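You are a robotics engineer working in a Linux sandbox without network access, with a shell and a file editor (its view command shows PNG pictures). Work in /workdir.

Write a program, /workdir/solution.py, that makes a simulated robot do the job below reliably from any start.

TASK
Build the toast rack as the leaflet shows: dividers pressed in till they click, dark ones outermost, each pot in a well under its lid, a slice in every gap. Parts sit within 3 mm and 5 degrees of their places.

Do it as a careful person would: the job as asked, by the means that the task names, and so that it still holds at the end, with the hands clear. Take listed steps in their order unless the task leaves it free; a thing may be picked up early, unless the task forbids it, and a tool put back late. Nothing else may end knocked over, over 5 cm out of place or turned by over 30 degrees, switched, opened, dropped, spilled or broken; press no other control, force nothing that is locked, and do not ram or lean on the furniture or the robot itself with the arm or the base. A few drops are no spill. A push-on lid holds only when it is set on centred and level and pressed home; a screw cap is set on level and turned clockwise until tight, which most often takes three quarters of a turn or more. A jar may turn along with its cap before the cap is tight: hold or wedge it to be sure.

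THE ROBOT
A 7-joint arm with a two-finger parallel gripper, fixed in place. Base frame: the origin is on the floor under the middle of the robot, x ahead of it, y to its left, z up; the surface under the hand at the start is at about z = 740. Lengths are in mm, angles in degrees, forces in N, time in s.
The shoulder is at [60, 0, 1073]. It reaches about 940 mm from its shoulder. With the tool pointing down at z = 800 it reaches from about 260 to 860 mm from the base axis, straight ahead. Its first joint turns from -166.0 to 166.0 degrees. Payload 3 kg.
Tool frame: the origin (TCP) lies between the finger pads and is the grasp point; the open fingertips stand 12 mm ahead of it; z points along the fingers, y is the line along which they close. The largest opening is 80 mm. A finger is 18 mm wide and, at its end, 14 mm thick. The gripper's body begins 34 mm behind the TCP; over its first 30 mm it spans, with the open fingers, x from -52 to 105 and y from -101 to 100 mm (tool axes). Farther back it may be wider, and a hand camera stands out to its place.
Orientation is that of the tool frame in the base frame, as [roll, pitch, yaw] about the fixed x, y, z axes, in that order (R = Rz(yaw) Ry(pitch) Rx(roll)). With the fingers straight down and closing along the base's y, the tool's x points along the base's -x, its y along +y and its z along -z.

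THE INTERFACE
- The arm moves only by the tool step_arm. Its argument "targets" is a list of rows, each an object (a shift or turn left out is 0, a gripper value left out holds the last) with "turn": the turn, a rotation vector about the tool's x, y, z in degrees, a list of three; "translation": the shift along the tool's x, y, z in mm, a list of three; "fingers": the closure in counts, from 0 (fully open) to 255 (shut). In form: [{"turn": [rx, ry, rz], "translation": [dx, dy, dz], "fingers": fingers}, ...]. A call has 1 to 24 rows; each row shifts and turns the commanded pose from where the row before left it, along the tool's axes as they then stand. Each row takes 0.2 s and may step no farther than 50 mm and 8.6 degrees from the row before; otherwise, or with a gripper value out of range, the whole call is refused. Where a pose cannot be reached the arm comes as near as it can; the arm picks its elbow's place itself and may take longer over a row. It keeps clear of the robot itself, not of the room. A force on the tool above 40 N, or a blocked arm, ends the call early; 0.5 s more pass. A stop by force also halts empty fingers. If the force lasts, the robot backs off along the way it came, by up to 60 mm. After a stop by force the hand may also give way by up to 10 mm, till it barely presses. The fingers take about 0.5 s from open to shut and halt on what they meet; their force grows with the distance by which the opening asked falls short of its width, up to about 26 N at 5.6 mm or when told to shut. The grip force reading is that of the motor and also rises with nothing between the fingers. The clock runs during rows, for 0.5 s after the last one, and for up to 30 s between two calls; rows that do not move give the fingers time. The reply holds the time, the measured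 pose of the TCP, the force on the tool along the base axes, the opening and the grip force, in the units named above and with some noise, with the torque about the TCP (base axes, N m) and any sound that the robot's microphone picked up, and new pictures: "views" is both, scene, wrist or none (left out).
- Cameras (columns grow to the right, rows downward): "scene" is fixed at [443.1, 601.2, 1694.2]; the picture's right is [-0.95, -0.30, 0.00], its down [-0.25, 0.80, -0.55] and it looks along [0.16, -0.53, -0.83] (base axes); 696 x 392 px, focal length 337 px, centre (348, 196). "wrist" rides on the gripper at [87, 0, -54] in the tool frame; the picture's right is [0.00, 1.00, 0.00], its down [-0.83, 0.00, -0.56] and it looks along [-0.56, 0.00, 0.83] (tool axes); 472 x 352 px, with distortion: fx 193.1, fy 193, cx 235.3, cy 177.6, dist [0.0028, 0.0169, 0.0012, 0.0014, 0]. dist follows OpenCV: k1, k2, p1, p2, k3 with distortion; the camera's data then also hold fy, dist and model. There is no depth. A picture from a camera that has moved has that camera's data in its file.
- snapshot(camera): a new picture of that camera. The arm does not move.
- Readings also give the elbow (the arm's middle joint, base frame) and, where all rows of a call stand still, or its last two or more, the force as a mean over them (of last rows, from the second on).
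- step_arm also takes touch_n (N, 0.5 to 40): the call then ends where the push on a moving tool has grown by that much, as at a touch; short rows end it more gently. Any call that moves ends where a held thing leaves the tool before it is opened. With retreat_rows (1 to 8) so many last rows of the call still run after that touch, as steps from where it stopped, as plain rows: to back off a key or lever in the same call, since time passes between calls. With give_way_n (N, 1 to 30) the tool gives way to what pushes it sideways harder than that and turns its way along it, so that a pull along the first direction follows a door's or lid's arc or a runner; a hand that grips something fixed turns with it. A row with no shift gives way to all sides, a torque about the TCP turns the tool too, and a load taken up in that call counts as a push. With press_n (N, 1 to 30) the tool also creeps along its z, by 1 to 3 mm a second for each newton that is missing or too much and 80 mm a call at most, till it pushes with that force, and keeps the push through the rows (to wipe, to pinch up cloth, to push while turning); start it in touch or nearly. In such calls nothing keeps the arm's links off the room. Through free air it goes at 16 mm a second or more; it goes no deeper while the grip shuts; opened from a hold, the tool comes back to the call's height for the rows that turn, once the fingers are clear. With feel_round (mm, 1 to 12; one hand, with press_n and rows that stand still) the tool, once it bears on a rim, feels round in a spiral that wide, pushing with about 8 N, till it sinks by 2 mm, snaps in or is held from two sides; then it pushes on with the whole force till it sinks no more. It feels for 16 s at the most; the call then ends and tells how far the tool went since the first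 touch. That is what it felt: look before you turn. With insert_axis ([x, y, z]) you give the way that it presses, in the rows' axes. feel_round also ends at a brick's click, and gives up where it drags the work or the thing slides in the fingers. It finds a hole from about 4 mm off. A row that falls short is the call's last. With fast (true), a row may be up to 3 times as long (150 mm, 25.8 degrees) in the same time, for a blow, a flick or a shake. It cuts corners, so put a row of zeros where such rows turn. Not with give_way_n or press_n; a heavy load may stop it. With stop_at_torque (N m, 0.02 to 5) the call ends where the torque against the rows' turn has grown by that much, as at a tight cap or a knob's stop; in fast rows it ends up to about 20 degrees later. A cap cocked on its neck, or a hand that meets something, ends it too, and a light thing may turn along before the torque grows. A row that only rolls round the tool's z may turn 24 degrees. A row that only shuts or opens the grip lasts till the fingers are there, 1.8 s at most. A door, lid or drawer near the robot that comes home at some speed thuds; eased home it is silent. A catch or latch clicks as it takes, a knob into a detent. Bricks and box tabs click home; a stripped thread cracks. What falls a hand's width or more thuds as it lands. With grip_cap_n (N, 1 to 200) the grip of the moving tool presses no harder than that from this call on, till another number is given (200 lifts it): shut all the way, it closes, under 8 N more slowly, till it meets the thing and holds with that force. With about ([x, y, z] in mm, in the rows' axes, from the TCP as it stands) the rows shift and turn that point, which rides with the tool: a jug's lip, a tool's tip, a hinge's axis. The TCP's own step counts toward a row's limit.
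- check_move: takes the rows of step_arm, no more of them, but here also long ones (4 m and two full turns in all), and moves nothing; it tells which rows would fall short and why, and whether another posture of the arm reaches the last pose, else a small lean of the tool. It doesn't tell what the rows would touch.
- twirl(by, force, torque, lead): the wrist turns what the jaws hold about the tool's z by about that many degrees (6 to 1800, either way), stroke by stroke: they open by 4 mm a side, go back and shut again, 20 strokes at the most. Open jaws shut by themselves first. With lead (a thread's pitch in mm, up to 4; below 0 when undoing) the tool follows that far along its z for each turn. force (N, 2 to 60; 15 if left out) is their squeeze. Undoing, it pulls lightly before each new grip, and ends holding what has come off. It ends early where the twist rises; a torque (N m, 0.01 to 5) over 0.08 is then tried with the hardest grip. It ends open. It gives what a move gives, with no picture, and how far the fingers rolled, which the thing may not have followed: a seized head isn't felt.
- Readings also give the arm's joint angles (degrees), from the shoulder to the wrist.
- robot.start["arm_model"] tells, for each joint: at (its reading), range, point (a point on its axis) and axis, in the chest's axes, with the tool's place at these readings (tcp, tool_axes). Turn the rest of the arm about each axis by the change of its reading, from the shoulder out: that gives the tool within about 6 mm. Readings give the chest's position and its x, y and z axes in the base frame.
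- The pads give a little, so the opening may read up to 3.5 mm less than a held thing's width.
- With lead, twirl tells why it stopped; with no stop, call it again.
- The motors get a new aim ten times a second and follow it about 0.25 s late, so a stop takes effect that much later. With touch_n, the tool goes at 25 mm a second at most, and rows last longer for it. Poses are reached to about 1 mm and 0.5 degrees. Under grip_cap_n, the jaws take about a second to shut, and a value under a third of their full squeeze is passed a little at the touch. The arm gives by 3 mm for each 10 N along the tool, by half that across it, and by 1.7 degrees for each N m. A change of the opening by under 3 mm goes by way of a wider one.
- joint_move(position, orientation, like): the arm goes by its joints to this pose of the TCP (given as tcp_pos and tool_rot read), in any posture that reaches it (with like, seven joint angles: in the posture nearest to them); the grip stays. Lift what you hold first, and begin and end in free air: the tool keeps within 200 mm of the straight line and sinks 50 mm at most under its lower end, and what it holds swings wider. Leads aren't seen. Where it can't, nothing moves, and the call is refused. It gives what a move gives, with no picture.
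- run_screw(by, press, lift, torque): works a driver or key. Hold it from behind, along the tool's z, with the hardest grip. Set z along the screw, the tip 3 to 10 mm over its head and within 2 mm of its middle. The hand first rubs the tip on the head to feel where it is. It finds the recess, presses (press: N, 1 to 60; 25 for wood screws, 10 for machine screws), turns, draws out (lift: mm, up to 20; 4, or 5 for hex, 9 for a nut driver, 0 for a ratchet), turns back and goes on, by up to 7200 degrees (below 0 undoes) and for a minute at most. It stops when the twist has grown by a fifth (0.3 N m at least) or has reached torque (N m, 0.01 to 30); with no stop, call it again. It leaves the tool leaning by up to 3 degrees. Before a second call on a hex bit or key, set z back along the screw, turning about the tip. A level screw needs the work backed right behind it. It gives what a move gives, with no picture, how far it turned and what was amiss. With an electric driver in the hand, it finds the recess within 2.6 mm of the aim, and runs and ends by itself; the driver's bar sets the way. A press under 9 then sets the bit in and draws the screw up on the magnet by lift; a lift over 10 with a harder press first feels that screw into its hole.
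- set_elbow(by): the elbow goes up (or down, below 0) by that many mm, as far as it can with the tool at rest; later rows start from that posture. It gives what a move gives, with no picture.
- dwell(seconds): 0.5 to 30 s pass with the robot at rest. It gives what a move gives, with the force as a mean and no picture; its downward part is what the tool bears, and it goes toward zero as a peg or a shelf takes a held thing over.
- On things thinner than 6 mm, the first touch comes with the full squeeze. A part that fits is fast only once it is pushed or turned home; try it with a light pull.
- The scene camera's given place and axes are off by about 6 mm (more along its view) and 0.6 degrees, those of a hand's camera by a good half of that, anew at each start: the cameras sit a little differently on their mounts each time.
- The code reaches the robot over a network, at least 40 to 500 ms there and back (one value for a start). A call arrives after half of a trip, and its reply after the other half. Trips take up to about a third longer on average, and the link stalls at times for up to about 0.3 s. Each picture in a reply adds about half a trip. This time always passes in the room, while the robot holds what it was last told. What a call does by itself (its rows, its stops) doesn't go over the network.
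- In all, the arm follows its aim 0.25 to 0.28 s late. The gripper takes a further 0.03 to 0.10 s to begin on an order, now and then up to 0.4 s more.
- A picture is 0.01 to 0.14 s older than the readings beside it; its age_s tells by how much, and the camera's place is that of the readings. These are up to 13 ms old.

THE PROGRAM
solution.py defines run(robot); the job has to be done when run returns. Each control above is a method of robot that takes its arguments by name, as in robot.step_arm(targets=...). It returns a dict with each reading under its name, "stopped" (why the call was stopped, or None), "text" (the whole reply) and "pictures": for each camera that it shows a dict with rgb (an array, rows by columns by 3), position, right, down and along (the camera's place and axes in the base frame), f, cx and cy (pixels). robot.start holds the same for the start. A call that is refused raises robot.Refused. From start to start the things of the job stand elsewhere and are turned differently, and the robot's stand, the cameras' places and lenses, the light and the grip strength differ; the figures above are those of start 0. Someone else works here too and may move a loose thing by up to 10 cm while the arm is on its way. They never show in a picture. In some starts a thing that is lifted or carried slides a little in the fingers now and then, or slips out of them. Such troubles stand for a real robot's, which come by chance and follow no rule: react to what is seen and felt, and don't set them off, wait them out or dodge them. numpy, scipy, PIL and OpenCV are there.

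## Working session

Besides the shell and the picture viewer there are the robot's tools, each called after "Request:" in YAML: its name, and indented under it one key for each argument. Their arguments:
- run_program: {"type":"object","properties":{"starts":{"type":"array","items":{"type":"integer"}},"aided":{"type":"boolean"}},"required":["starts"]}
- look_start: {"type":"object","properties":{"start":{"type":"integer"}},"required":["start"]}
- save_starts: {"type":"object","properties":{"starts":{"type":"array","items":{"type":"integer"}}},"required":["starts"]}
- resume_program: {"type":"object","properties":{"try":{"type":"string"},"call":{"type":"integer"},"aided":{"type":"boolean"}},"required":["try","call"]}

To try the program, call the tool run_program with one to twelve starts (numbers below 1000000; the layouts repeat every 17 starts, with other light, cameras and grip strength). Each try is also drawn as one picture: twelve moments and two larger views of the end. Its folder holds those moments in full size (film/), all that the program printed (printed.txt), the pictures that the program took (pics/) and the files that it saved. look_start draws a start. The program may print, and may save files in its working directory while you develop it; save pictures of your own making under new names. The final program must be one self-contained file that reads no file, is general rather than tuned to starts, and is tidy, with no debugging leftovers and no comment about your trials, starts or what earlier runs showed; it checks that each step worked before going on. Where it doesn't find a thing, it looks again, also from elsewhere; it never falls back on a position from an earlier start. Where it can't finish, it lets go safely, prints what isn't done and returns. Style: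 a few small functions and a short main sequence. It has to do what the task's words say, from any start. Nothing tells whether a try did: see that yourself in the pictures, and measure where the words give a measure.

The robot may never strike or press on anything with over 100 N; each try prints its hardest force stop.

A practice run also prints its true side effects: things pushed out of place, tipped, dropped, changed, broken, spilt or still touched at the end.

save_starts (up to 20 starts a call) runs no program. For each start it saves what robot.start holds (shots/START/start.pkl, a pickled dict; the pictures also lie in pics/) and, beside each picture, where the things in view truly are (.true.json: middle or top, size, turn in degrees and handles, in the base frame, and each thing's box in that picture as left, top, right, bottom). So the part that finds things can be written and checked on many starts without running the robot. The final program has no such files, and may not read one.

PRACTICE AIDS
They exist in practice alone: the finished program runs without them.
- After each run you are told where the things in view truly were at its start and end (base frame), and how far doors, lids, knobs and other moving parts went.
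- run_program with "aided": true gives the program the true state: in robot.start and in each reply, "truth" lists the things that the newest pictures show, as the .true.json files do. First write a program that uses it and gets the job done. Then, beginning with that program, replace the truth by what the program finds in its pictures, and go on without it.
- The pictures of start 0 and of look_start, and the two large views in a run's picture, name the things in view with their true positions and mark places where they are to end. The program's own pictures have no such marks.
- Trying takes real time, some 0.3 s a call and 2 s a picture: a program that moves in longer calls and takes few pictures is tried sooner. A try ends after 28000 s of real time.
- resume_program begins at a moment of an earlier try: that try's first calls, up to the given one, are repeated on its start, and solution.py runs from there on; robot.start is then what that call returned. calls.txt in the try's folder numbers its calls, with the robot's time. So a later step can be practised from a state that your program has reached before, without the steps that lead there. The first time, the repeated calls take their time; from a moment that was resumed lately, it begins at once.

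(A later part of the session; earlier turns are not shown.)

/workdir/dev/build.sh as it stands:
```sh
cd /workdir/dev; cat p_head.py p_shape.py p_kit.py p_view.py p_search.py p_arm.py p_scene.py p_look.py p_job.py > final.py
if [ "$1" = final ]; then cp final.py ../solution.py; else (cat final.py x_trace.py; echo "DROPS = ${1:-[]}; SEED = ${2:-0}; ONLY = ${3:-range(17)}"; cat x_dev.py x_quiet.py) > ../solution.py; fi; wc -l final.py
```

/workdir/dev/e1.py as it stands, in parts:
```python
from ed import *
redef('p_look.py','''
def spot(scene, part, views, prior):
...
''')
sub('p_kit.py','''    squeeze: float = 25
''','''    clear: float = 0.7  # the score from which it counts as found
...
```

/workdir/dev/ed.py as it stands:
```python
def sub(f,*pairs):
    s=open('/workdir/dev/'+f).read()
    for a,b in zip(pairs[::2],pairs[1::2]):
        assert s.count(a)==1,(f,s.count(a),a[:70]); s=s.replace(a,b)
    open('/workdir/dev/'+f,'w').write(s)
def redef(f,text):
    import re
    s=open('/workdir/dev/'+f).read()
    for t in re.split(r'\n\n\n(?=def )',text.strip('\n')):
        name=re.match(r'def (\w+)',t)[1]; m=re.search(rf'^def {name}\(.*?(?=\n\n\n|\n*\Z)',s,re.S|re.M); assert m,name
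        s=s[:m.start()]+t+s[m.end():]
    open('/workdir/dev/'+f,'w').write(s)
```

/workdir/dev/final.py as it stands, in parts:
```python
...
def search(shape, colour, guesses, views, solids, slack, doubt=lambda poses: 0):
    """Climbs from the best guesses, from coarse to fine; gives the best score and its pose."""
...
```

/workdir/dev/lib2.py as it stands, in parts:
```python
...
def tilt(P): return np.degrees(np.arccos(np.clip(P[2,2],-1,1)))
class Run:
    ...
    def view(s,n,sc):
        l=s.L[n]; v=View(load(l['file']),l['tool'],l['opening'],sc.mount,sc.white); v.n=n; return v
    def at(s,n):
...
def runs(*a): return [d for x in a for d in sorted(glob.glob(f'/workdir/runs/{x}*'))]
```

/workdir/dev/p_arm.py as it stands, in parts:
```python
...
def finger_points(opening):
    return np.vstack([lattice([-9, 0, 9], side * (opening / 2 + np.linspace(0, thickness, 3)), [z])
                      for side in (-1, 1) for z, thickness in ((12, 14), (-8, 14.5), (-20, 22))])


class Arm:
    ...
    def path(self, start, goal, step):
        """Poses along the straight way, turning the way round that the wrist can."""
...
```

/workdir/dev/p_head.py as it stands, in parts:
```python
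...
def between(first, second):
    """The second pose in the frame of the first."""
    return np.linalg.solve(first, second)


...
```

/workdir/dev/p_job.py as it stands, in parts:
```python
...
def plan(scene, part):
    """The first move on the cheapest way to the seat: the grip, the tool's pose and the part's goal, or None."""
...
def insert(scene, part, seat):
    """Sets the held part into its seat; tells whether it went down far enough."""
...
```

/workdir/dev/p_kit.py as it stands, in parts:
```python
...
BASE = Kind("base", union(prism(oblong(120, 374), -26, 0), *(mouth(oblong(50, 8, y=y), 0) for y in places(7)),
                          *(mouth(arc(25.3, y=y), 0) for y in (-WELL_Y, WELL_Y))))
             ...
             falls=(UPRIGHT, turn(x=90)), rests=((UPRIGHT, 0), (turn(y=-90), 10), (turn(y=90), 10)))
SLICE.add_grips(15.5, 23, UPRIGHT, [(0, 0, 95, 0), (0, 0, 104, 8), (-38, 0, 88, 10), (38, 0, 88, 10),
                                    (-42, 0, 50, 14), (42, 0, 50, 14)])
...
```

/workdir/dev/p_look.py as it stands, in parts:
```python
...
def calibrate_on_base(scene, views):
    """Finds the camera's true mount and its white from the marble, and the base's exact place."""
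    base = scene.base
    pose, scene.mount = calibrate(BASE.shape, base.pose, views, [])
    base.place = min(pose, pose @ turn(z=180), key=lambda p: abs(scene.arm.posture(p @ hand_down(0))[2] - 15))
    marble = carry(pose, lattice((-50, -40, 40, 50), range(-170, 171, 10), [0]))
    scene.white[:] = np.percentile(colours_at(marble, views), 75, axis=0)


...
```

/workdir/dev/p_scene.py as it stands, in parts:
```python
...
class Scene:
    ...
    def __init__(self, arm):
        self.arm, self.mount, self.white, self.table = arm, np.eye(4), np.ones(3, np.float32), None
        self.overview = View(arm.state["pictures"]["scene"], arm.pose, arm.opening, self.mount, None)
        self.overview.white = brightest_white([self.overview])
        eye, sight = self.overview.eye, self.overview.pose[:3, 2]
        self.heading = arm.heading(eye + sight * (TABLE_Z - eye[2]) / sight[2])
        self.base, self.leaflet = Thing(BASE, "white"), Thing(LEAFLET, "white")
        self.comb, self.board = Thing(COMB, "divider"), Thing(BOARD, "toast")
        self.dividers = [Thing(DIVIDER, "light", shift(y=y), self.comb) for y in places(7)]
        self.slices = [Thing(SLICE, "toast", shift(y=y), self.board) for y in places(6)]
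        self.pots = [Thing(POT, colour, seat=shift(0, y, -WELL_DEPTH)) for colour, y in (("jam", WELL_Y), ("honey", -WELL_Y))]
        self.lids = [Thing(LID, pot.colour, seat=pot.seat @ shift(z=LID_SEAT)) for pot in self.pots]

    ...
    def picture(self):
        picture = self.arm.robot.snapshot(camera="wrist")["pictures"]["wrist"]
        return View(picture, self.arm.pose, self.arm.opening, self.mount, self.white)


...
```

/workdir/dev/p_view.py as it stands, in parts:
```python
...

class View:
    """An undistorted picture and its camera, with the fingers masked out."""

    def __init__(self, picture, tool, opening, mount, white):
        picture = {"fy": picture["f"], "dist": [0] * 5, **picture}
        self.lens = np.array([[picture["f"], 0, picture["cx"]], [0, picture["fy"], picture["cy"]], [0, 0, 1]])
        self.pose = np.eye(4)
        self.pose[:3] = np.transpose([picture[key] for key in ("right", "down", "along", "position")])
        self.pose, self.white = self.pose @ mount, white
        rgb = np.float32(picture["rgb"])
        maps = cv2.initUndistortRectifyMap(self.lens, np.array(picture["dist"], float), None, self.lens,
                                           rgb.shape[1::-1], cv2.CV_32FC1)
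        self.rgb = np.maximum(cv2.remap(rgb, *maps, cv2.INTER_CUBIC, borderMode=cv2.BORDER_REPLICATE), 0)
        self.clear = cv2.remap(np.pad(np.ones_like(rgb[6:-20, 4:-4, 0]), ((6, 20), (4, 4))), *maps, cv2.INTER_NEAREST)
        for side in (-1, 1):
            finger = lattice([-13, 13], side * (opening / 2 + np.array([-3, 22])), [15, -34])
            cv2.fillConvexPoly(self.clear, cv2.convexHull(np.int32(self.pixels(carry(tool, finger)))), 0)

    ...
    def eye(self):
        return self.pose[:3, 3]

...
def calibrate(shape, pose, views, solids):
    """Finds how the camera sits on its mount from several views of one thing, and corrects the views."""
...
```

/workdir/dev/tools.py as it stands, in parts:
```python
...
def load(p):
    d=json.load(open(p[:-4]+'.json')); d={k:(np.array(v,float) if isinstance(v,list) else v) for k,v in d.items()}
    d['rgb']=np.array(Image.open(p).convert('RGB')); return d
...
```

```bash
cd /workdir/dev && cat x_trace.py x_dev.py x_quiet.py ev.py u6.py u8.py par.sh; cat tools.py | head -60; ls ../runs | tail -14; ls ../runs/015_start27
```

```text
STD={'clock','tcp_pos','tool_rot','wrist_force','wrist_torque','gripper_width','grasp_force','joint angles','elbow','chest position','chest axes','mean force',"joints allow a turn about the tool's z of"}
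class Traced:
    def __init__(s, robot):
        s.r = robot; s.start = robot.start; s.Refused = robot.Refused; s.f = open('trace.txt', 'w'); s.n = 0
    def __getattr__(s, name):
        def call(**kw):
            o = getattr(s.r, name)(**kw); s.n += 1
            t = kw.pop('targets', [])
            if 'tcp_pos' in o:
                print(s.n, o['clock'], len(t), [r['fingers'] for r in t if 'fingers' in r] or '', kw or '', o['tcp_pos'], o['tool_rot'], 'F', o.get('mean force', o['wrist_force']), 'T', o['wrist_torque'], 'w', o['gripper_width'], o['grasp_force'], [l[:70] for l in o['text'].split('\n') if l.split(':')[0] not in STD] or '', 'J', o['joint angles'], file=s.f, flush=True)
            else: print(s.n, name, kw, file=s.f, flush=True)
            return o
        return call

import pickle, time, copy
class D: log = []; ev = []; truth = []; scene = None; drops = {}; forced = None
def P(*a): print('%4.0f' % D.scene.arm.state['clock'], *a, flush=True)
def tname(p): return {'divider': 'end divider' if p.colour == 'dark' else 'rack divider', 'slice': 'toast slice', 'pot': p.colour + ' pot', 'lid': p.colour + ' pot lid', 'base': 'marble base'}.get(p.kind.name)
def err(p, pose=None, views=None):
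    pose = p.pose if pose is None else pose; c = carry(pose, p.kind.shape.middle)
    T = [t for n in ([v.n for v in views] if views else [-1]) for t in D.log[n]['truth'] if t['name'] == tname(p)]
    tl = round(np.degrees(np.arccos(np.clip(pose[2, 2], -1, 1))))
    if not T: return f'at {c.round()} tilt {tl}'
    t = min(T, key=lambda t: np.linalg.norm(t['centre'] - c))
    return f"err {(pose[:3, :3].T @ (c - t['centre'])).round(1)} tilt {tl}/{t['tilt']}"
def event(tag, part, views=()):
    s = D.scene; r, o, st = s.arm.robot, s.overview, s.arm.state; s.arm.robot = s.overview = None; s.arm.state = {k: v for k, v in st.items() if k != 'pictures'}
    def enc(t): return dict(kind=t.kind.name, colour=t.colour, place=t.place, seat=t.seat, holder=None if t.holder is None else 'arm' if t.holder is s.arm else t.holder.kind.name)
    D.ev.append(copy.deepcopy(dict(tag=tag, part=s.parts.index(part) if part in s.parts else part.kind.name, views=[v.n for v in views], things=[enc(t) for t in [s.base, s.leaflet, s.comb, s.board] + s.parts], mount=s.mount, white=s.white, table=s.table, heading=s.heading, arm={k: v for k, v in vars(s.arm).items()})))
    s.arm.robot, s.overview, s.arm.state = r, o, st
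    return len(D.ev) - 1
def wrapf(name, after):
    f = globals()[name]
    def g(scene, part, *a, **k):
        views = next((x for x in a if isinstance(x, list)), [x for x in a if isinstance(x, View)])
        n = event(name, part, views); t = time.process_time(); o = f(scene, part, *a, **k)
        P(f'#{n}', name, part, after(scene, part, o, views, *a), '%.0fs' % (time.process_time() - t) if time.process_time() - t > 2 else ''); return o
    globals()[name] = g
def rp(p): return f"{p[:3, 3].round()} lean {np.degrees(np.arccos(-p[2, 2].clip(-1, 1))):.0f} post {np.round(D.scene.arm.posture(p))}"
wrapf('judge', lambda s, p, o, v, pose, *a: f'{o[0]:.2f} moved {(carry(between(pose, o[1]), p.kind.shape.middle) - p.kind.shape.middle).round(1)} {err(p, o[1], v)}')
wrapf('spot', lambda s, p, o, v, *a: f'{o[0]:.2f} {err(p, o[1], v)}')
wrapf('examine', lambda s, p, o, v, *a: f'{o:.2f} {err(p, None, v)} {p.middle.round()} views {[x.n for x in v]}')
wrapf('find_holder', lambda s, p, o, v, *a: f'{D.score:.2f} {p.pose[:3, 3].round()} {bearing(p.pose[:3, 0]):.1f}')
wrapf('plan', lambda s, p, o, v: o and f'w {o[0].width} at {o[0].pose[:3, 3]} pick {rp(o[1])} place {rp(o[2] @ o[0].pose)} up {o[2][2, :3].round(1)}')
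wrapf('check_hold', lambda s, p, o, v, *a: f"{err(p)} slid {(p.place - D.ev[-1]['things'][4 + s.parts.index(p)]['place'])[:3, 3].round(1)} w {s.arm.opening}")
wrapf('enter', lambda s, p, o, v, seat: f'{o} {between(s.base.pose @ seat, p.pose)[:3, 3].round(1)}')
wrapf('insert', lambda s, p, o, v, seat: f'{o} {between(s.base.pose @ seat, p.pose)[:3, 3].round(1)} clicks {s.arm.clicks}')
wrapf('drag', lambda s, p, o, v: p.middle.round())
_search, _picture, _press, _low, _bring, _init = search, Scene.picture, press, low_way, bring, Scene.__init__
def search(*a, **k):
    o = _search(*a, **k); D.score = o[0]; return o
def press(scene, *a):
    _press(scene, *a); P('press', scene.arm.pose[:3, 3], scene.arm.push, scene.arm.clicks)
def picture(s):
    v = _picture(s); v.n = len(D.log) - 1; return v
def init(s, arm): D.scene = s; _init(s, arm)
Scene.picture, Scene.__init__ = picture, init
def bring(scene, part, goal):
    i = scene.parts.index(part)
    if i in D.drops:
        arm = scene.arm; g = shift(z=part.kind.depth + 18) @ goal @ np.linalg.inv(part.place)
        w = [arm.aim, *low_way(scene, g), g]; w = [p for a, b in zip(w, w[1:]) for p in arm.path(a, b, 42)]
        k = max(1, int(len(w) * D.drops.pop(i))); wd = arm.held_width; arm.held_width = 0
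        arm.move(*w[:max(0, k - 6)]); D.forced = round(255 * (1 - min(80, wd + 9) / 80)); arm.move(*w[max(0, k - 6):k + 2])
        arm.set_fingers(0); P('FORCED DROP', part, k, len(w), arm.pose[:3, 3].round(), arm.opening)
        if arm.opening > 3: arm.set_fingers(wd + 9)
        raise Trouble('forced')
    return _bring(scene, part, goal)
class Dev(Traced):
    def snapshot(s, camera):
        o = Traced.__getattr__(s, 'snapshot')(camera=camera); a = D.scene.arm
        D.log.append(dict(tag=str(len(D.log)), cam=camera, tool=a.pose, truth=o.get('truth', []), opening=a.opening, clock=a.state['clock'], position=o['pictures'][camera]['position'])); return o
    def step_arm(s, targets, **k):
        if D.forced is not None: targets[max(0, len(targets) - 3)]['fingers'] = D.forced; D.forced = None
        return Traced.__getattr__(s, 'step_arm')(targets=targets, **k)
_install = install
def install(scene, part):
    if scene.parts.index(part) in ONLY: _install(scene, part)
_job = run
def run(robot):
    rng = np.random.default_rng(int(robot.start['pictures']['scene']['rgb'].sum()) + SEED)
    D.drops = {int(i): rng.uniform(.1, 1) for group, n in DROPS for i in rng.choice(group, n, replace=False)}
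    try: _job(Dev(robot))
    finally:
        pickle.dump(D.log, open('log.pkl', 'wb')); pickle.dump(D.ev, open('ev.pkl', 'wb'))

_run = run
def run(robot):
    import sys, traceback
    sys.stdout = open('out.txt', 'w')
    try: _run(robot)
    except Exception: print(traceback.format_exc())
    sys.stdout.flush(); sys.stdout = sys.__stdout__
import sys,glob,pickle,re,os,numpy as np
def tidy(s): return re.sub(r'\.(?=[ \]])','',re.sub(r'  +',' ',s)).replace('[ ','[').replace(' ]',']').rstrip()
def final(d):
    L=pickle.load(open(d+'/log.pkl','rb')); 
    if not any(l['truth'] for l in L): return ''
    seen={}
    for l in L:
        b=[t for t in l['truth'] if t['name']=='marble base']
        if not b: continue
        b=b[0]; P={t['name']:np.array(t['centre']) for t in l['truth']}; a=np.radians(b['yaw']); u=np.array([np.cos(a),np.sin(a),0]); v=np.array([-u[1],u[0],0])
        for t in l['truth']:
            c=np.subtract(t['centre'],b['centre']); x,y=c@v,c@u
            if abs(x)>30 or abs(y)>170 or t is b: continue
            n=t['name']; y0=(np.floor(y/36)+.5)*36 if 'toast' in n else round(y/36)*36 if 'div' in n else 151*np.sign(y); z0=818 if 'toast' in n else 791 if 'div' in n else 807 if 'lid' in n else 776
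            if abs(t['centre'][2]-z0)<14: seen[n,y0]=(x,y-y0,t['centre'][2]-z0,abs(t['tilt']-90*('toast' in n)),abs((t['yaw']-b['yaw']+45)%90-45)*('pot' not in n))
    o=''
    for k in('div','pot$','lid','toast'):
        E=np.array([e for (n,_),e in seen.items() if re.search(k,n)])
        o+=f" {k[:3]} {len(E)}"+(f" {np.linalg.norm(E[:,:3],axis=1).max():.1f}mm {E[:,3:].max():.0f}d" if len(E) else '')
    if len(E): o+=' x'+str(E[:,0].round(1))+' y'+str(E[:,1].round(1))
    return tidy(o)
for d in sorted(x for a in sys.argv[1].split(',') for x in glob.glob(f'/workdir/runs/{a}*')):
    T=open(d+'/out.txt').read().splitlines(); print('==',os.path.basename(d),T[-1][:60],final(d))
    for l in T[:-1]:
        m=re.search(r'#\d+ (\w+) (\w+) (\w+) (\S+)',l); show=True
        if m:
            f,v=m[1],m[4]
            if f=='judge': show=False if v=='0.00' or m[3]=='base' else float(v)<.22 and ' err' in l and max(abs(float(x)) for x in re.search(r'err \[(.*?)\]',l)[1].split())<15
            if f=='spot': show=False
            if f=='examine': show=float(v)<.78 or not re.search(r'tilt 0(/0)? ',l) or m[3] in('divider','slice') or v=='1.00'
            if f=='find_holder': show=float(v)<.33 or int(l.split()[0])>100
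            if f=='plan': show=l.count('lean 0 ')<2 or 'up [0. 0. 1.]' not in l.replace('-0.','0.').replace('  ',' ').replace('[ ','[')
            if f=='check_hold': show='slid [0. 0. 0.]' not in l
            if f in('enter','insert'): show=v!='True'
        if show and len(sys.argv)<3 or not m: print('  ',tidy(l)[:170])
from lib2 import *
k=int(sys.argv[1]); ims=[]
for d in runs('014')[k::2]:
    r=Run(d)
    for n,e in enumerate(r.E):
        if e['tag']!='examine' or e['part']>6: continue
        sc,p,V=r.at(n); t0=time.time(); s=examine(sc,p,V); t=r.true(p,V)
        print(r.name[-1],n,p,'%.2f'%s,p.middle.round(),'err',t and (p.middle-t['centre']).round(1),'tilt',round(tilt(p.pose)),t and t['tilt'],'%.0fs'%(time.time()-t0))
        if s>.4: ims.append(label(draw(V[1],[DIVIDER.shape.at(p.pose)],sc.solids(p),s=2,crop=(260,260)),f'{r.name[-1]} {n} {s:.2f}'))
pickle.dump(ims,open(f'/tmp/i{k}','wb'))
from lib2 import *
import re
for d in runs(*sys.argv[1:]):
    r=Run(d); O={int(m[1]):m[2] for m in re.finditer(r'#(\d+) (.*)',open(d+'/out.txt').read())}; print(r.name)
    for n,e in enumerate(r.E):
        if isinstance(e['part'],str) or e['part']<11 or e['tag'] not in('check_hold','judge') or len(e['views'])!=1: continue
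        th=e['things'][4+e['part']]
        if th['holder'] not in('arm','base'): continue
        B=e['things'][0]['place']; l=r.L[e['views'][0]]
        D=[carry(np.linalg.inv(B),t['centre']) for t in l['truth'] if t['name'].endswith(' divider')]
        off=np.mean([[c[0],c[1]-round(c[1]/36)*36] for c in D],0) if D else np.zeros(2)
        S={}
        for t in l['truth']:
            if t['name']=='toast slice':
                c=carry(np.linalg.inv(B),t['centre'])
                if abs(c[0])<15 and abs(c[1])<110: k=int(np.floor(c[1]/36)); S[k]=f"{c[0]-off[0]:4.1f},{c[1]-36*k-18-off[1]:4.1f},{abs(t['tilt']-90)}"
        k0=int(np.floor(th['seat'][1,3]/36))
        if th['holder']=='arm': held=S.get(k0)
        else: print(f"  {n:3} held {held} base{(-off).round(1)} |",' '.join((S.get(k,' '*11))+('*' if k==k0 else ' ') for k in range(-3,3)),re.sub(' +',' ',O[n][18:].split(' err')[0]))
export OMP_NUM_THREADS=1 OPENBLAS_NUM_THREADS=1; rm -f /tmp/i0 /tmp/i1; python3 $1 0 > /tmp/o0 2>&1 & python3 $1 1 > /tmp/o1 2>&1; wait; cat /tmp/o0 /tmp/o1
[ -f /tmp/i0 ] && python3 -c "
from tools import *
montage(pickle.load(open('/tmp/i0','rb'))+pickle.load(open('/tmp/i1','rb')),'../pics/b.png',${2:-6},${3:-.8})"; true
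import json,pickle,glob,os,numpy as np,cv2
from PIL import Image
def start(s): return pickle.load(open(f'/workdir/shots/{s}/start.pkl','rb'))
def truth(s):
    seen={}
    for c in ['scene','wrist']:
        for t in json.load(open(f'/workdir/shots/{s}/pics/000_{c}.true.json'))['things']:
            seen[(t['name'],tuple(t['centre']))]=t
    return list(seen.values())
def load(p):
    d=json.load(open(p[:-4]+'.json')); d={k:(np.array(v,float) if isinstance(v,list) else v) for k,v in d.items()}
    d['rgb']=np.array(Image.open(p).convert('RGB')); return d
def ray(c,u,v):
    x,y=(u-c['cx'])/c['f'],(v-c['cy'])/c.get('fy',c['f'])
    if 'dist' in c:
        K=np.array([[c['f'],0,c['cx']],[0,c['fy'],c['cy']],[0,0,1]])
        x,y=cv2.undistortPoints(np.array([[[u,v]]],float),K,np.array(c['dist'],float)).ravel()
    return c['along']+x*c['right']+y*c['down']
def hit(c,u,v,z):
    r=ray(c,u,v); return c['position']+r*(z-c['position'][2])/r[2]
def montage(ims,out,cols=3,scale=1):
    ims=[np.array(Image.open(i).convert('RGB')) if isinstance(i,str) else i for i in ims]
    ims=[cv2.resize(i,None,fx=scale,fy=scale,interpolation=cv2.INTER_CUBIC if scale>=1 else cv2.INTER_AREA) for i in ims]
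    h=max(i.shape[0] for i in ims); w=max(i.shape[1] for i in ims)
    M=np.zeros((h*((len(ims)+cols-1)//cols),w*cols,3),np.uint8)
    for k,i in enumerate(ims): M[h*(k//cols):h*(k//cols)+i.shape[0],w*(k%cols):w*(k%cols)+i.shape[1]]=i if i.ndim==3 else i[...,None]
    Image.fromarray(M).save(out)
def project(c,P):
    d=np.asarray(P,float)-c['position']; z=d@c['along']; x=d@c['right']/z; y=d@c['down']/z
    if 'dist' in c:
        k1,k2,p1,p2,k3=c['dist']; r=x*x+y*y; g=1+k1*r+k2*r*r+k3*r**3
        x,y=x*g+2*p1*x*y+p2*(r+2*x*x), y*g+p1*(r+2*y*y)+2*p2*x*y
    return np.stack([c['cx']+c['f']*x,c['cy']+c.get('fy',c['f'])*y],-1)
def plane(c,o,ex,ey,w,h,s=3):
    u,v=np.meshgrid(np.arange(-w*s//2,w*s//2+1)/s,np.arange(-h*s//2,h*s//2+1)/s)
    q=project(c,np.array(o)+u[...,None]*np.array(ex)+v[...,None]*np.array(ey)).astype(np.float32)
    return cv2.remap(c['rgb'],q[...,0],q[...,1],cv2.INTER_CUBIC)
def grid(im,s=3,step=10):
    im=im.copy();h,w=im.shape[:2]
    for k in range(-60,60):
        for j in range(-60,60):
            x,y=int(w//2+k*step*s),int(h//2+j*step*s)
            if 0<=x<w and 0<=y<h: cv2.circle(im,(x,y),2 if k%5==0 and j%5==0 else 1,(0,255,255) if k and j else (255,0,255),-1)
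    return im
def ax(y): y=np.radians(y); return np.array([np.cos(y),np.sin(y),0])
def runlog(run):
    d=glob.glob(f'/workdir/runs/{run:03d}_*')[0] if isinstance(run,int) else run
    L=pickle.load(open(d+'/log.pkl','rb'))
    fs=[f for f in sorted(glob.glob(d+'/pics/*.png')) if not os.path.basename(f).startswith('000_')]
    i=0
    for l in L:
        while not (l['cam'] in fs[i] and np.allclose(json.load(open(fs[i][:-4]+'.json'))['position'],l['position'],atol=.01)): i+=1
        l['file']=fs[i]; i+=1
    return L
def label(im,t):
    im=np.ascontiguousarray(im); cv2.putText(im,t,(3,14),0,.5,(0,255,255),1,cv2.LINE_AA); return im
def show(L,out='/workdir/pics/b.png',cols=4,scale=.85): montage([label(load(l['file'])['rgb'],l['tag']) for l in L],out,cols,scale)
014_start5
014_start6
015_start18
015_start23
015_start24
015_start25
015_start26
015_start27
015_start28
015_start29
015_start30
015_start31
015_start32
015_start33
calls.txt
ev.pkl
film
film.png
log.pkl
out.txt
pics
printed.txt
solution.py
trace.txt
```

```bash
cd /workdir/dev && cp -r . /tmp/dev_backup_015 2>/dev/null; cat > /tmp/e.py <<'EOF'
import sys; sys.path.insert(0,'/workdir/dev')
from ed import *
sub('p_view.py','''class View:
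    """An undistorted picture and its camera, with the fingers masked out."""

    def __init__(self, picture, tool, opening, mount, white):
''','''def camera_pose(picture):
    pose = np.eye(4)
    pose[:3] = np.transpose([picture[key] for key in ("right", "down", "along", "position")])
    return pose


class View:
    """An undistorted picture and its camera, with the fingers masked out."""

    def __init__(self, picture, pose, tool, opening, white):
''','''        self.pose = np.eye(4)
        self.pose[:3] = np.transpose([picture[key] for key in ("right", "down", "along", "position")])
        self.pose, self.white = self.pose @ mount, white
        rgb = np.float32(picture["rgb"])
''','''        self.pose, self.white, rgb = pose, white, np.float32(picture["rgb"])
''')
sub('p_scene.py','''        self.arm, self.mount, self.white, self.table = arm, np.eye(4), np.ones(3, np.float32), None
        self.overview = View(arm.state["pictures"]["scene"], arm.pose, arm.opening, self.mount, None)
''','''        pictures = arm.state["pictures"]
        self.arm, self.white, self.table = arm, np.ones(3, np.float32), None
        self.mount = between(arm.pose, camera_pose(pictures["wrist"]))
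        self.overview = View(pictures["scene"], camera_pose(pictures["scene"]), arm.pose, arm.opening, None)
''','View(picture, self.arm.pose, self.arm.opening, self.mount, self.white)','View(picture, self.arm.pose @ self.mount, self.arm.pose, self.arm.opening, self.white)')
sub('p_look.py','''    pose, scene.mount = calibrate(BASE.shape, base.pose, views, [])
''','''    pose, correction = calibrate(BASE.shape, base.pose, views, [])
    scene.mount = scene.mount @ correction
''')
sub('p_arm.py','((12, 14), (-8, 14.5), (-20, 22))','((12, 14), (-8, 14.5), (-13, 22), (-22, 24))')
sub('p_kit.py','[(0, 0, 95, 0), (0, 0, 104, 8), (-38, 0, 88, 10), (38, 0, 88, 10),','[(0, 0, 95, 0), (0, 0, 99, 3), (0, 0, 104, 8), (-38, 0, 88, 10), (38, 0, 88, 10),')
sub('lib2.py',"v=View(load(l['file']),l['tool'],l['opening'],sc.mount,sc.white)","pic=load(l['file']); v=View(pic,(l['tool'] if abs(sc.mount[0,3])>40 else camera_pose(pic))@sc.mount,l['tool'],l['opening'],sc.white)")
EOF
python3 /tmp/e.py; cat > u11.py <<'EOF'
from lib2 import *
import re
k=int(sys.argv[1])
for d in runs('015')[k::2]:
    r=Run(d); o=''
    for n,e in enumerate(r.E):
        if e['tag']!='plan' or e['part']<11: continue
        sc,p,V=r.at(n); m=plan(sc,p)
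        o+=f' {n}:'+('None' if not m else f"{m[0].pose[0,3]:.0f},{m[0].pose[2,3]:.0f},L{180-tilt(m[0].pose):.0f}"+('' if abs(m[2][2,3]-766)<1 else 'REST'))
    print(r.name,o)
EOF
bash par.sh u11.py; python3 ev.py 015_start27,015_start18 | sed 's/ post \[[^]]*\]//g; s/ views.*//' | head -50
```

```text
015_start18  112:0,95,L0 120:0,95,L0 128:0,95,L0 139:0,95,L0 147:0,95,L0 166:-38,88,L60 171:-38,88,L60 175:-38,88,L60 180:-38,88,L80REST 184:-38,88,L80REST 193:-38,88,L80REST 197:-38,88,L70 206:-38,88,L80REST 210:-38,88,L80REST 215:-38,88,L60 219:-38,88,L80REST 224:-38,88,L60 228:-38,88,L60 237:-38,88,L80REST 241:-38,88,L80REST
015_start24  109:0,95,L0 117:0,95,L0 125:0,95,L0 133:0,95,L0 141:0,95,L0 149:0,99,L20
015_start26  109:0,95,L0 117:0,95,L0 125:0,95,L0 133:0,95,L0 141:0,99,L0 149:0,95,L0
015_start28  109:0,95,L0 117:0,95,L0 125:0,95,L0 133:0,95,L0 141:0,95,L10 149:0,99,L20
015_start30  107:0,95,L0 115:0,95,L0 123:0,95,L0 131:0,99,L0 139:0,99,L0 147:0,95,L0
015_start32  111:0,95,L0 119:0,95,L0 127:0,95,L0 135:0,95,L0 143:0,95,L10 151:0,99,L30
015_start23  125:0,95,L0 133:0,95,L0 141:0,95,L0 149:0,95,L0 157:0,95,L0 165:0,95,L0
015_start25  107:0,95,L0 115:0,95,L0 123:0,95,L0 131:0,95,L0 139:0,95,L10 147:0,104,L40
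015_start27 
015_start29  111:0,95,L0 119:0,95,L0 127:0,95,L0 135:0,99,L0 143:0,95,L0 151:0,95,L0
015_start31  183:0,95,L0 191:0,95,L0 199:0,95,L0 207:0,95,L0 215:0,95,L0 223:0,95,L10
015_start33  114:0,95,L0 122:0,95,L0 130:0,95,L0 138:0,99,L0 146:0,95,L0 154:0,95,L0
== 015_start18 Not in place: toast slice, toast slice, toast slice  div 5 0.9mm 0d pot 2 1.7mm 0d lid 2 1.7mm 0d toa 4 2.8mm 1d x[0.6 1 -0.7 1.7] y[0.8 0.8 -2 2.3]
    126 #7 examine honey lid 1.00 err [-0.6 -0.9 -0.2] tilt 0/0 [801 -164 754]
    243 #37 check_hold light divider err [-0.6 0.2 -0.9] tilt 0/1 slid [2.1 0 0] w 11.8
    384 #69 plan jam pot w 48 at [0 0 45] pick [785 348 785] lean 10 place [648 -212 797] lean 10 up [0 0 1]
    418 #74 find_holder white base 0.83 [505 -258 766] -72.0 3s
    704 #136 examine toast slice 0.55 err [1.6 2.2 0.5] tilt 0/90 [457 -274 819]
    726 #142 check_hold toast slice err [-0.4 -0.2 0.1] tilt 0/90 slid [2.1 0 0] w 15.7
    780 #155 examine toast slice 0.40 err [1 5.6 -1.8] tilt 6/90 [563 -239 817]
    802 #159 examine toast slice 0.43 err [216.7 10 -148.3] tilt 98/90 [784 -400 767]
    853 #163 examine toast slice 0.47 err [-186.8 -104.5 -153.9] tilt 100/90 [783 -407 786]
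    853 #166 plan toast slice w 15.5 at [-38 0 88] pick [739 -387 806] lean 55 place [544 -205 854] lean 40 up [0 0 1]
   toast slice: the fingers did not close on it
    900 #168 examine toast slice 0.53 err [-184.3 -124.1 -145.1] tilt 99/90 [782 -411 788]
    900 #171 plan toast slice w 15.5 at [-38 0 88] pick [738 -394 811] lean 54 place [544 -205 854] lean 40 up [0 0 1]
   toast slice: the fingers did not close on it
    942 #172 examine toast slice 0.52 err [-180.2 -128.5 -143.4] tilt 98/90 [778 -412 787]
    942 #175 plan toast slice w 15.5 at [-38 0 88] pick [735 -395 810] lean 60 place [544 -205 854] lean 30 up [0 0 1]
   toast slice: it is not where it was
    980 #177 examine toast slice 0.51 err [-188.9 -121.3 -139.9] tilt 101/90 [780 -411 786]
    980 #180 plan toast slice w 15.5 at [-38 0 88] pick [735 -395 807] lean 56 place [544 -205 854] lean 40 up [0 0 1]
   toast slice: the fingers did not close on it
   1025 #181 examine toast slice 0.55 err [-189.9 -117.5 -143.4] tilt 99/90 [782 -410 785]
   1025 #184 plan toast slice w 15.5 at [-38 0 88] pick [738 -393 807] lean 54 place [544 -205 854] lean 40 up [0 0 1]
   toast slice: the fingers did not close on it
   1070 #186 examine toast slice 0.49 err [-190 -122.4 -139.3] tilt 102/90 [781 -411 787]
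   1094 #190 examine toast slice 0.48 err [-170.5 -126.9 -151.7] tilt 95/90 [776 -411 789]
   1094 #193 plan toast slice w 15.5 at [-38 0 88] pick [736 -395 808] lean 57 place [544 -205 854] lean 40 up [0 0 1]
   toast slice: the fingers did not close on it
   1138 #194 examine toast slice 0.53 err [-187.9 -129.8 -130.3] tilt 101/90 [778 -411 789]
   1138 #197 plan toast slice w 15.5 at [-38 0 88] pick [733 -397 810] lean 56 place [544 -205 854] lean 40 up [0 0 1]
   toast slice: the fingers did not close on it
   1185 #199 examine toast slice 0.44 err [-188 -122.1 -139.9] tilt 101/90 [780 -411 786]
   1211 #203 examine toast slice 0.53 err [-189.7 -118.2 -142.3] tilt 101/90 [782 -410 787]
   1211 #206 plan toast slice w 15.5 at [-38 0 88] pick [737 -393 808] lean 56 place [544 -205 854] lean 40 up [0 0 1]
   toast slice: the fingers did not close on it
   1258 #207 examine toast slice 0.51 err [-188.2 -119 -143.3] tilt 101/90 [782 -410 788]
   1258 #210 plan toast slice w 15.5 at [-38 0 88] pick [737 -393 809] lean 55 place [544 -205 854] lean 40 up [0 0 1]
   toast slice: the fingers did not close on it
   1304 #212 examine toast slice 0.59 err [-186.1 -123.4 -141.9] tilt 99/90 [782 -410 788]
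   1304 #215 plan toast slice w 15.5 at [-38 0 88] pick [737 -393 810] lean 54 place [544 -205 854] lean 40 up [0 0 1]
   toast slice: the fingers did not close on it
   1348 #216 examine toast slice 0.56 err [-191.6 -129.1 -126.2] tilt 102/90 [779 -411 789]
   1348 #219 plan toast slice w 15.5 at [-38 0 88] pick [733 -397 809] lean 57 place [544 -205 854] lean 40 up [0 0 1]
   toast slice: the fingers did not close on it
   1394 #221 examine toast slice 0.53 err [-186.7 -127.7 -137.5] tilt 100/90 [781 -411 789]
   1394 #224 plan toast slice w 15.5 at [-38 0 88] pick [736 -395 811] lean 54 place [544 -205 854] lean 40 up [0 0 1]
   toast slice: the fingers did not close on it
   1440 #225 examine toast slice 0.53 err [-180.6 -129.6 -146.4] tilt 99/90 [783 -411 788]
   1440 #228 plan toast slice w 15.5 at [-38 0 88] pick [739 -395 811] lean 61 place [544 -205 854] lean 30 up [0 0 1]
   toast slice: the fingers did not close on it
```

```bash
cd /workdir/dev && grep -h -B3 "examine toast" ../runs/01[2-5]*/out.txt | grep -v "^--" | sed 's/ views.*//; s/  */ /g' | awk '$1<800 || 1' | grep -v "err \[-\?[0-9][0-9][0-9]" | head -30; python3 ev.py 015_start27 | sed 's/ post \[[^]]*\]//g; s/ views.*//' | head -12; grep -n "" ../runs/015_start27/out.txt | sed -n 28,48p | sed 's/ post \[[^]]*\]//g; s/  */ /g' | cut -c1-150
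```

```text
 689 #135 judge white base 0.26 moved [-0.1 -0.2 0. ] err [-0.6 0.6 0. ] tilt 0/0 
 704 #137 spot toast slice 0.55 err [1.6 2.2 0.5] tilt 0/90 5s
 704 #138 judge toast slice 0.44 moved [-2.7 1.6 -1.6] err [-1.1 0.2 -1.1] tilt 0/90 
 704 #136 examine toast slice 0.55 err [1.6 2.2 0.5] tilt 0/90 [ 457. -274. 819.]
 769 #154 judge white base 0.17 moved [0. 0.1 0. ] err [-0.5 1. 0. ] tilt 0/0 
 780 #156 spot toast slice 0.40 err [ 1. 5.6 -1.8] tilt 6/90 5s
 780 #157 judge toast slice 0.31 moved [-1. 2.2 -1. ] err [ 0.1 0.9 -0.5] tilt 0/90 
 780 #155 examine toast slice 0.40 err [ 1. 5.6 -1.8] tilt 6/90 [ 563. -239. 817.]
 802 #160 spot toast slice 0.43 err [ 216.7 10. -148.3] tilt 98/90 6s
 802 #161 judge toast slice 0.00 moved [0. 0. 0.] err [ 1.1 -1.3 0.5] tilt 0/90 
 802 #159 examine toast slice 0.43 err [ 216.7 10. -148.3] tilt 98/90 [ 784. -400. 767.]
 825 #162 spot toast slice 0.47 err [ 209.6 -40.1 -154. ] tilt 97/90 14s
 853 #165 judge toast slice 0.00 moved [0. 0. 0.] err [ 1.1 -1.3 0.5] tilt 0/90 
toast slice: the fingers did not close on it
 900 #170 judge toast slice 0.00 moved [0. 0. 0.] err [ 1.1 -1.3 0.5] tilt 0/90 
toast slice: the fingers did not close on it
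 942 #174 judge toast slice 0.00 moved [0. 0. 0.] err [ 1.1 -1.3 0.5] tilt 0/90 
toast slice: it is not where it was
 980 #179 judge toast slice 0.00 moved [0. 0. 0.] err [ 1.1 -1.3 0.5] tilt 0/90 
toast slice: the fingers did not close on it
1025 #183 judge toast slice 0.00 moved [0. 0. 0.] err [ 1.1 -1.3 0.5] tilt 0/90 
toast slice: the fingers did not close on it
1070 #188 judge toast slice 0.00 moved [0. 0. 0.] err [ 1.1 -1.3 0.5] tilt 0/90 
1094 #192 judge toast slice 0.00 moved [0. 0. 0.] err [ 1.1 -1.3 0.5] tilt 0/90 
toast slice: the fingers did not close on it
1138 #196 judge toast slice 0.00 moved [0. 0. 0.] err [ 1.1 -1.3 0.5] tilt 0/90 
toast slice: the fingers did not close on it
1185 #201 judge toast slice 0.00 moved [0. 0. 0.] err [ 1.1 -1.3 0.5] tilt 0/90 
1211 #205 judge toast slice 0.00 moved [0. 0. 0.] err [ 1.1 -1.3 0.5] tilt 0/90 
toast slice: the fingers did not close on it
== 015_start27 Not in place: light divider, light divider, dark divider, da  div 3 15.3mm 15d pot 0 lid 0 toa 0
    106 #4 examine jam pot 1.08 err [-0.1 -1 0.4] tilt 13/15 [482 162 769]
    260 #36 insert light divider False [3 4.9 8.9] clicks 3
    275 #41 examine light divider 0.42 err [0.8 0.8 -1.2] tilt 10/15 [635 -223 800]
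    296 #45 examine light divider 0.43 err [-2.6 -5.7 -188.8] tilt 84/0 [663 40 776]
    346 #49 examine light divider 0.27 err [-181 48.7 -46.6] tilt 14/0 [616 41 788]
    379 #53 examine light divider 0.22 err [-130.7 62.7 28.6] tilt 13/0 [605 93 786]
    379 #56 plan light divider None
    399 press [663.3 41 791.9] 0.4 3
    401 #57 drag light divider [683 5 776] 4s
    417 #58 examine light divider 0.23 err [-191.7 48.6 -6.2] tilt 6/0 [620 36 803]
    440 #64 judge light divider 0.17 moved [-0.2 1.6 -4.1] err [14.8 2.4 -11.3] tilt 13/15
28: 191 #27 judge light divider 0.98 moved [-0.2 0.2 0. ] err [ 0.1 -0.6 -0.2] tilt 0/0 
29: 201 #29 check_hold light divider err [ 1. -0.5 -0.3] tilt 0/0 slid [0. 0. 0.] w 11.6 
30: 201 #30 judge white base 0.68 moved [-0.1 0.1 0. ] err [0.4 0.3 0. ] tilt 0/0 
31: 210 #31 enter light divider True [-0. -0.3 8.2] 
32: 217 #28 insert light divider True [-0.2 -0.5 -0.3] clicks 3 
33: 220 #32 judge light divider 0.70 moved [ 0.1 -0.1 0. ] err [ 0.6 0.2 -0.2] tilt 0/0 
34: 220 #33 judge white base 0.75 moved [ 0.1 -0. 0. ] err [0.5 0.2 0. ] tilt 0/0 
35: 220 #34 plan light divider w 11.5 at [ 0. 0. 50.] pick [665. 191. 814.] lean 0 place [ 634. -234. 816.] lean 0 up [0. 0. 1.] 
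36: 224 #35 judge light divider 0.86 moved [0.1 0. 0. ] err [ 0.5 -0.7 -0.2] tilt 0/0 
37: 236 #37 check_hold light divider err [17.8 -0.3 18.6] tilt 0/1 slid [0. 0. 0.] w 10.7 
38: 236 #38 judge white base 0.58 moved [-0.1 0.3 0. ] err [0.4 0.5 0. ] tilt 0/0 
39: 254 #39 enter light divider True [0.4 3. 9.8] 
40: 260 #36 insert light divider False [3. 4.9 8.9] clicks 3 
41: 262 #40 judge white base 0.68 moved [-0.3 -0.2 0. ] err [0.2 0.2 0. ] tilt 0/0 
42: 275 #42 spot light divider 0.42 err [ 0.8 0.8 -1.2] tilt 10/15 6s
43: 275 #43 judge light divider 0.50 moved [-8.5 0.7 5.7] err [ 4.9 1.3 -3.3] tilt 16/15 
44: 275 #41 examine light divider 0.42 err [ 0.8 0.8 -1.2] tilt 10/15 [ 635. -223. 800.] views [31, 32, 33] 6s
45: 275 #44 spot light divider 0.43 err [ 28.1 1.9 218.3] tilt 96/15 3s
46: 296 #46 spot light divider 0.43 err [ -2.6 -5.7 -188.8] tilt 84/0 7s
47: 296 #47 judge light divider 0.56 moved [-2.7 0.8 4.1] err [ 9.7 1.3 -5.9] tilt 2/15 
48: 296 #45 examine light divider 0.43 err [ -2.6 -5.7 -188.8] tilt 84/0 [663. 40. 776.] views [34, 35, 36] 7s
```

```bash
cd /workdir/dev && python3 - <<'EOF'
import glob,re,numpy as np,collections
W=collections.defaultdict(list)
for f in sorted(glob.glob('../runs/01[2-5]*/out.txt')):
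    for l in open(f):
        m=re.search(r'#(\d+) check_hold (\w+) (\w+) err \[(.*?)\] tilt (\S+) slid \[(.*?)\] w (\S+)',l)
        if m:
            e=np.array(m[4].split(),float); s=np.array(m[6].split(),float); W[m[3]].append((float(m[7]),*e))
            if np.abs(e).max()>2.6 or np.abs(s).max()>0: print(f[8:-8],m[1],m[3],e,m[5],s,m[7])
for k,v in W.items():
    v=np.array(v); print(k,len(v),np.percentile(v[:,0],[0,1,5,50,95,100]))
EOF
```

```text
013_start2 14 divider [-124.5 -330.5   31.6] 0/0 [0. 0. 0.] 11.3
013_start2 54 divider [-143.9 -474.6   33.6] 0/0 [0. 0. 0.] 11.4
013_start2 122 slice [-1.6 -0.6  0.3] 2/90 [-4.1  0.4 -1.5] 15.6
014_start3 17 divider [  51.2 -382.8   32.3] 0/0 [0. 0. 0.] 11.5
014_start3 100 divider [ 122.8 -495.4   32.6] 0/0 [0. 0. 0.] 11.3
014_start3 141 pot [0.6 0.4 0.9] 1/0 [ 2.3  0.  -1.6] 47.4
014_start3 150 pot [ 1.7 -0.5  2. ] 7/13 [-5.1 -0.1  0.3] 46.1
014_start3 174 lid [0.1 0.7 1.5] 1/0 [0.8 0.3 3.3] 14.8
014_start4 23 divider [ 278.4 -251.5   32.1] 0/0 [0. 0. 0.] 11.6
014_start4 37 divider [ 1.3  0.  -0.3] 0/0 [-3.7  0.   0. ] 11.1
014_start4 45 divider [3.6 0.7 0. ] 0/1 [-2.1  0.   0. ] 11.4
014_start4 53 divider [ 6.6  0.4 -0.4] 0/0 [0. 0. 0.] 11.5
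014_start4 63 divider [ 383.8 -290.3   29.3] 0/0 [-2.4  0.   0. ] 11.4
014_start4 71 divider [-2.5  0.1 -0.4] 0/0 [-2.3  0.   0. ] 11.5
014_start4 82 pot [ 3.8  0.9 -0.3] 0/10 [0. 0. 0.] 47.6
014_start4 96 pot [-0.7 -0.1  2.8] 1/1 [ 1.  -0.2 -2.5] 47.6
014_start4 128 lid [1.7 0.9 0.8] 0/16 [-1.4 -0.1  1.9] 15.1
014_start5 25 divider [ -98.  -368.5   32. ] 0/0 [0. 0. 0.] 11.3
014_start5 104 divider [ -88.2 -512.4   30.1] 0/0 [0. 0. 0.] 11.4
014_start5 156 pot [-1.3  1.6 -0.3] 90/90 [-1.3 -0.1  1.6] 47.8
014_start5 167 pot [ 2.9  0.4 -1.2] 1/0 [-2.8  0.1  1.2] 47.3
014_start6 14 divider [ 153.3 -333.9   34.2] 0/0 [0. 0. 0.] 11.9
014_start6 77 divider [ 255.5 -400.7   32. ] 0/0 [0. 0. 0.] 11.8
014_start6 97 divider [  1.1   0.4 -10.3] 90/89 [0. 0. 0.] 11.5
014_start6 200 lid [-170.5 -136.    75. ] 0/0 [-1.5  0.   2.3] 16.8
015_start18 13 divider [ 274.5 -384.6   31.2] 0/0 [0. 0. 0.] 11.6
015_start18 37 divider [-0.6  0.2 -0.9] 0/1 [2.1 0.  0. ] 11.8
015_start18 53 divider [ 376.9 -454.2   32. ] 0/0 [0. 0. 0.] 11.5
015_start18 142 slice [-0.4 -0.2  0.1] 0/90 [2.1 0.  0. ] 15.7
015_start23 53 divider [ 254.9 -403.3   31.7] 0/0 [0. 0. 0.] 11.5
015_start24 10 divider [ -75.6 -364.    30.8] 0/0 [0. 0. 0.] 11.9
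015_start24 52 divider [ -53.7 -503.2   30.3] 0/0 [0. 0. 0.] 11.6
015_start24 93 lid [-0.8  0.4  3.2] 0/1 [0. 0. 0.] 14.8
015_start25 10 divider [ 237.5 -256.5   33.6] 0/0 [0. 0. 0.] 11.8
015_start25 50 divider [ 346.9 -305.    31.6] 0/0 [0. 0. 0.] 11.5
015_start25 80 pot [0.7 0.6 2.3] 2/0 [-2.   0.4 -1.8] 46.9
015_start25 150 slice [ 2.5 -0.   0.3] 0/90 [-2.2  0.   0.8] 15.7
015_start26 10 divider [  82.7 -403.4   32.3] 0/0 [0. 0. 0.] 11.7
015_start26 50 divider [ 163.8 -515.2   32.2] 0/0 [0. 0. 0.] 11.6
015_start27 13 divider [ 282.7 -130.9   32.3] 0/0 [0. 0. 0.] 11.4
015_start27 37 divider [17.8 -0.3 18.6] 0/1 [0. 0. 0.] 10.7
015_start28 50 divider [-349.4  187.4   32. ] 0/0 [0. 0. 0.] 11.6
015_start28 155 slice [-1.7 -0.5 -0.4] 0/90 [-2.1  0.   0.7] 15.6
015_start29 10 divider [-212.  -316.6   30.2] 0/0 [0. 0. 0.] 11.2
015_start29 50 divider [-229.3 -461.2   32.3] 0/0 [0. 0. 0.] 11.3
015_start29 69 pot [ 2.5  0.4 -0.4] 3/0 [-2.2  0.3  1.1] 46.8
015_start30 10 divider [-306.5 -184.6   31.2] 0/0 [0. 0. 0.] 11.2
015_start30 50 divider [-367.9 -307.8   33.9] 0/0 [0. 0. 0.] 11.5
015_start31 10 divider [-302.1 -215.2   33.3] 0/0 [0. 0. 0.] 11.2
015_start31 122 divider [-352.9 -344.9   30.6] 0/0 [0. 0. 0.] 11.7
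015_start31 178 lid [-0.5  0.  -2.6] 1/1 [0.7 0.1 2.8] 14.9
015_start32 10 divider [-147.6 -374.3   32.1] 0/0 [0. 0. 0.] 11.5
015_start32 50 divider [-140.4 -517.7   31.9] 0/0 [0. 0. 0.] 11.2
015_start33 13 divider [-204.5 -295.7   32. ] 0/0 [0. 0. 0.] 11.5
015_start33 53 divider [-240.8 -431.3   32.8] 0/0 [0. 0. 0.] 11.6
015_start33 109 lid [ 1.  -0.3 -1.2] 1/1 [-0.6  0.   5. ] 14.7
divider 121 [10.7  11.12 11.2  11.5  12.   73.5 ]
pot 39 [46.1  46.1  46.19 46.9  47.71 47.8 ]
lid 32 [14.5   14.531 14.655 14.8   15.145 16.8  ]
slice 74 [15.4 15.4 15.4 15.7 15.9 16. ]
```

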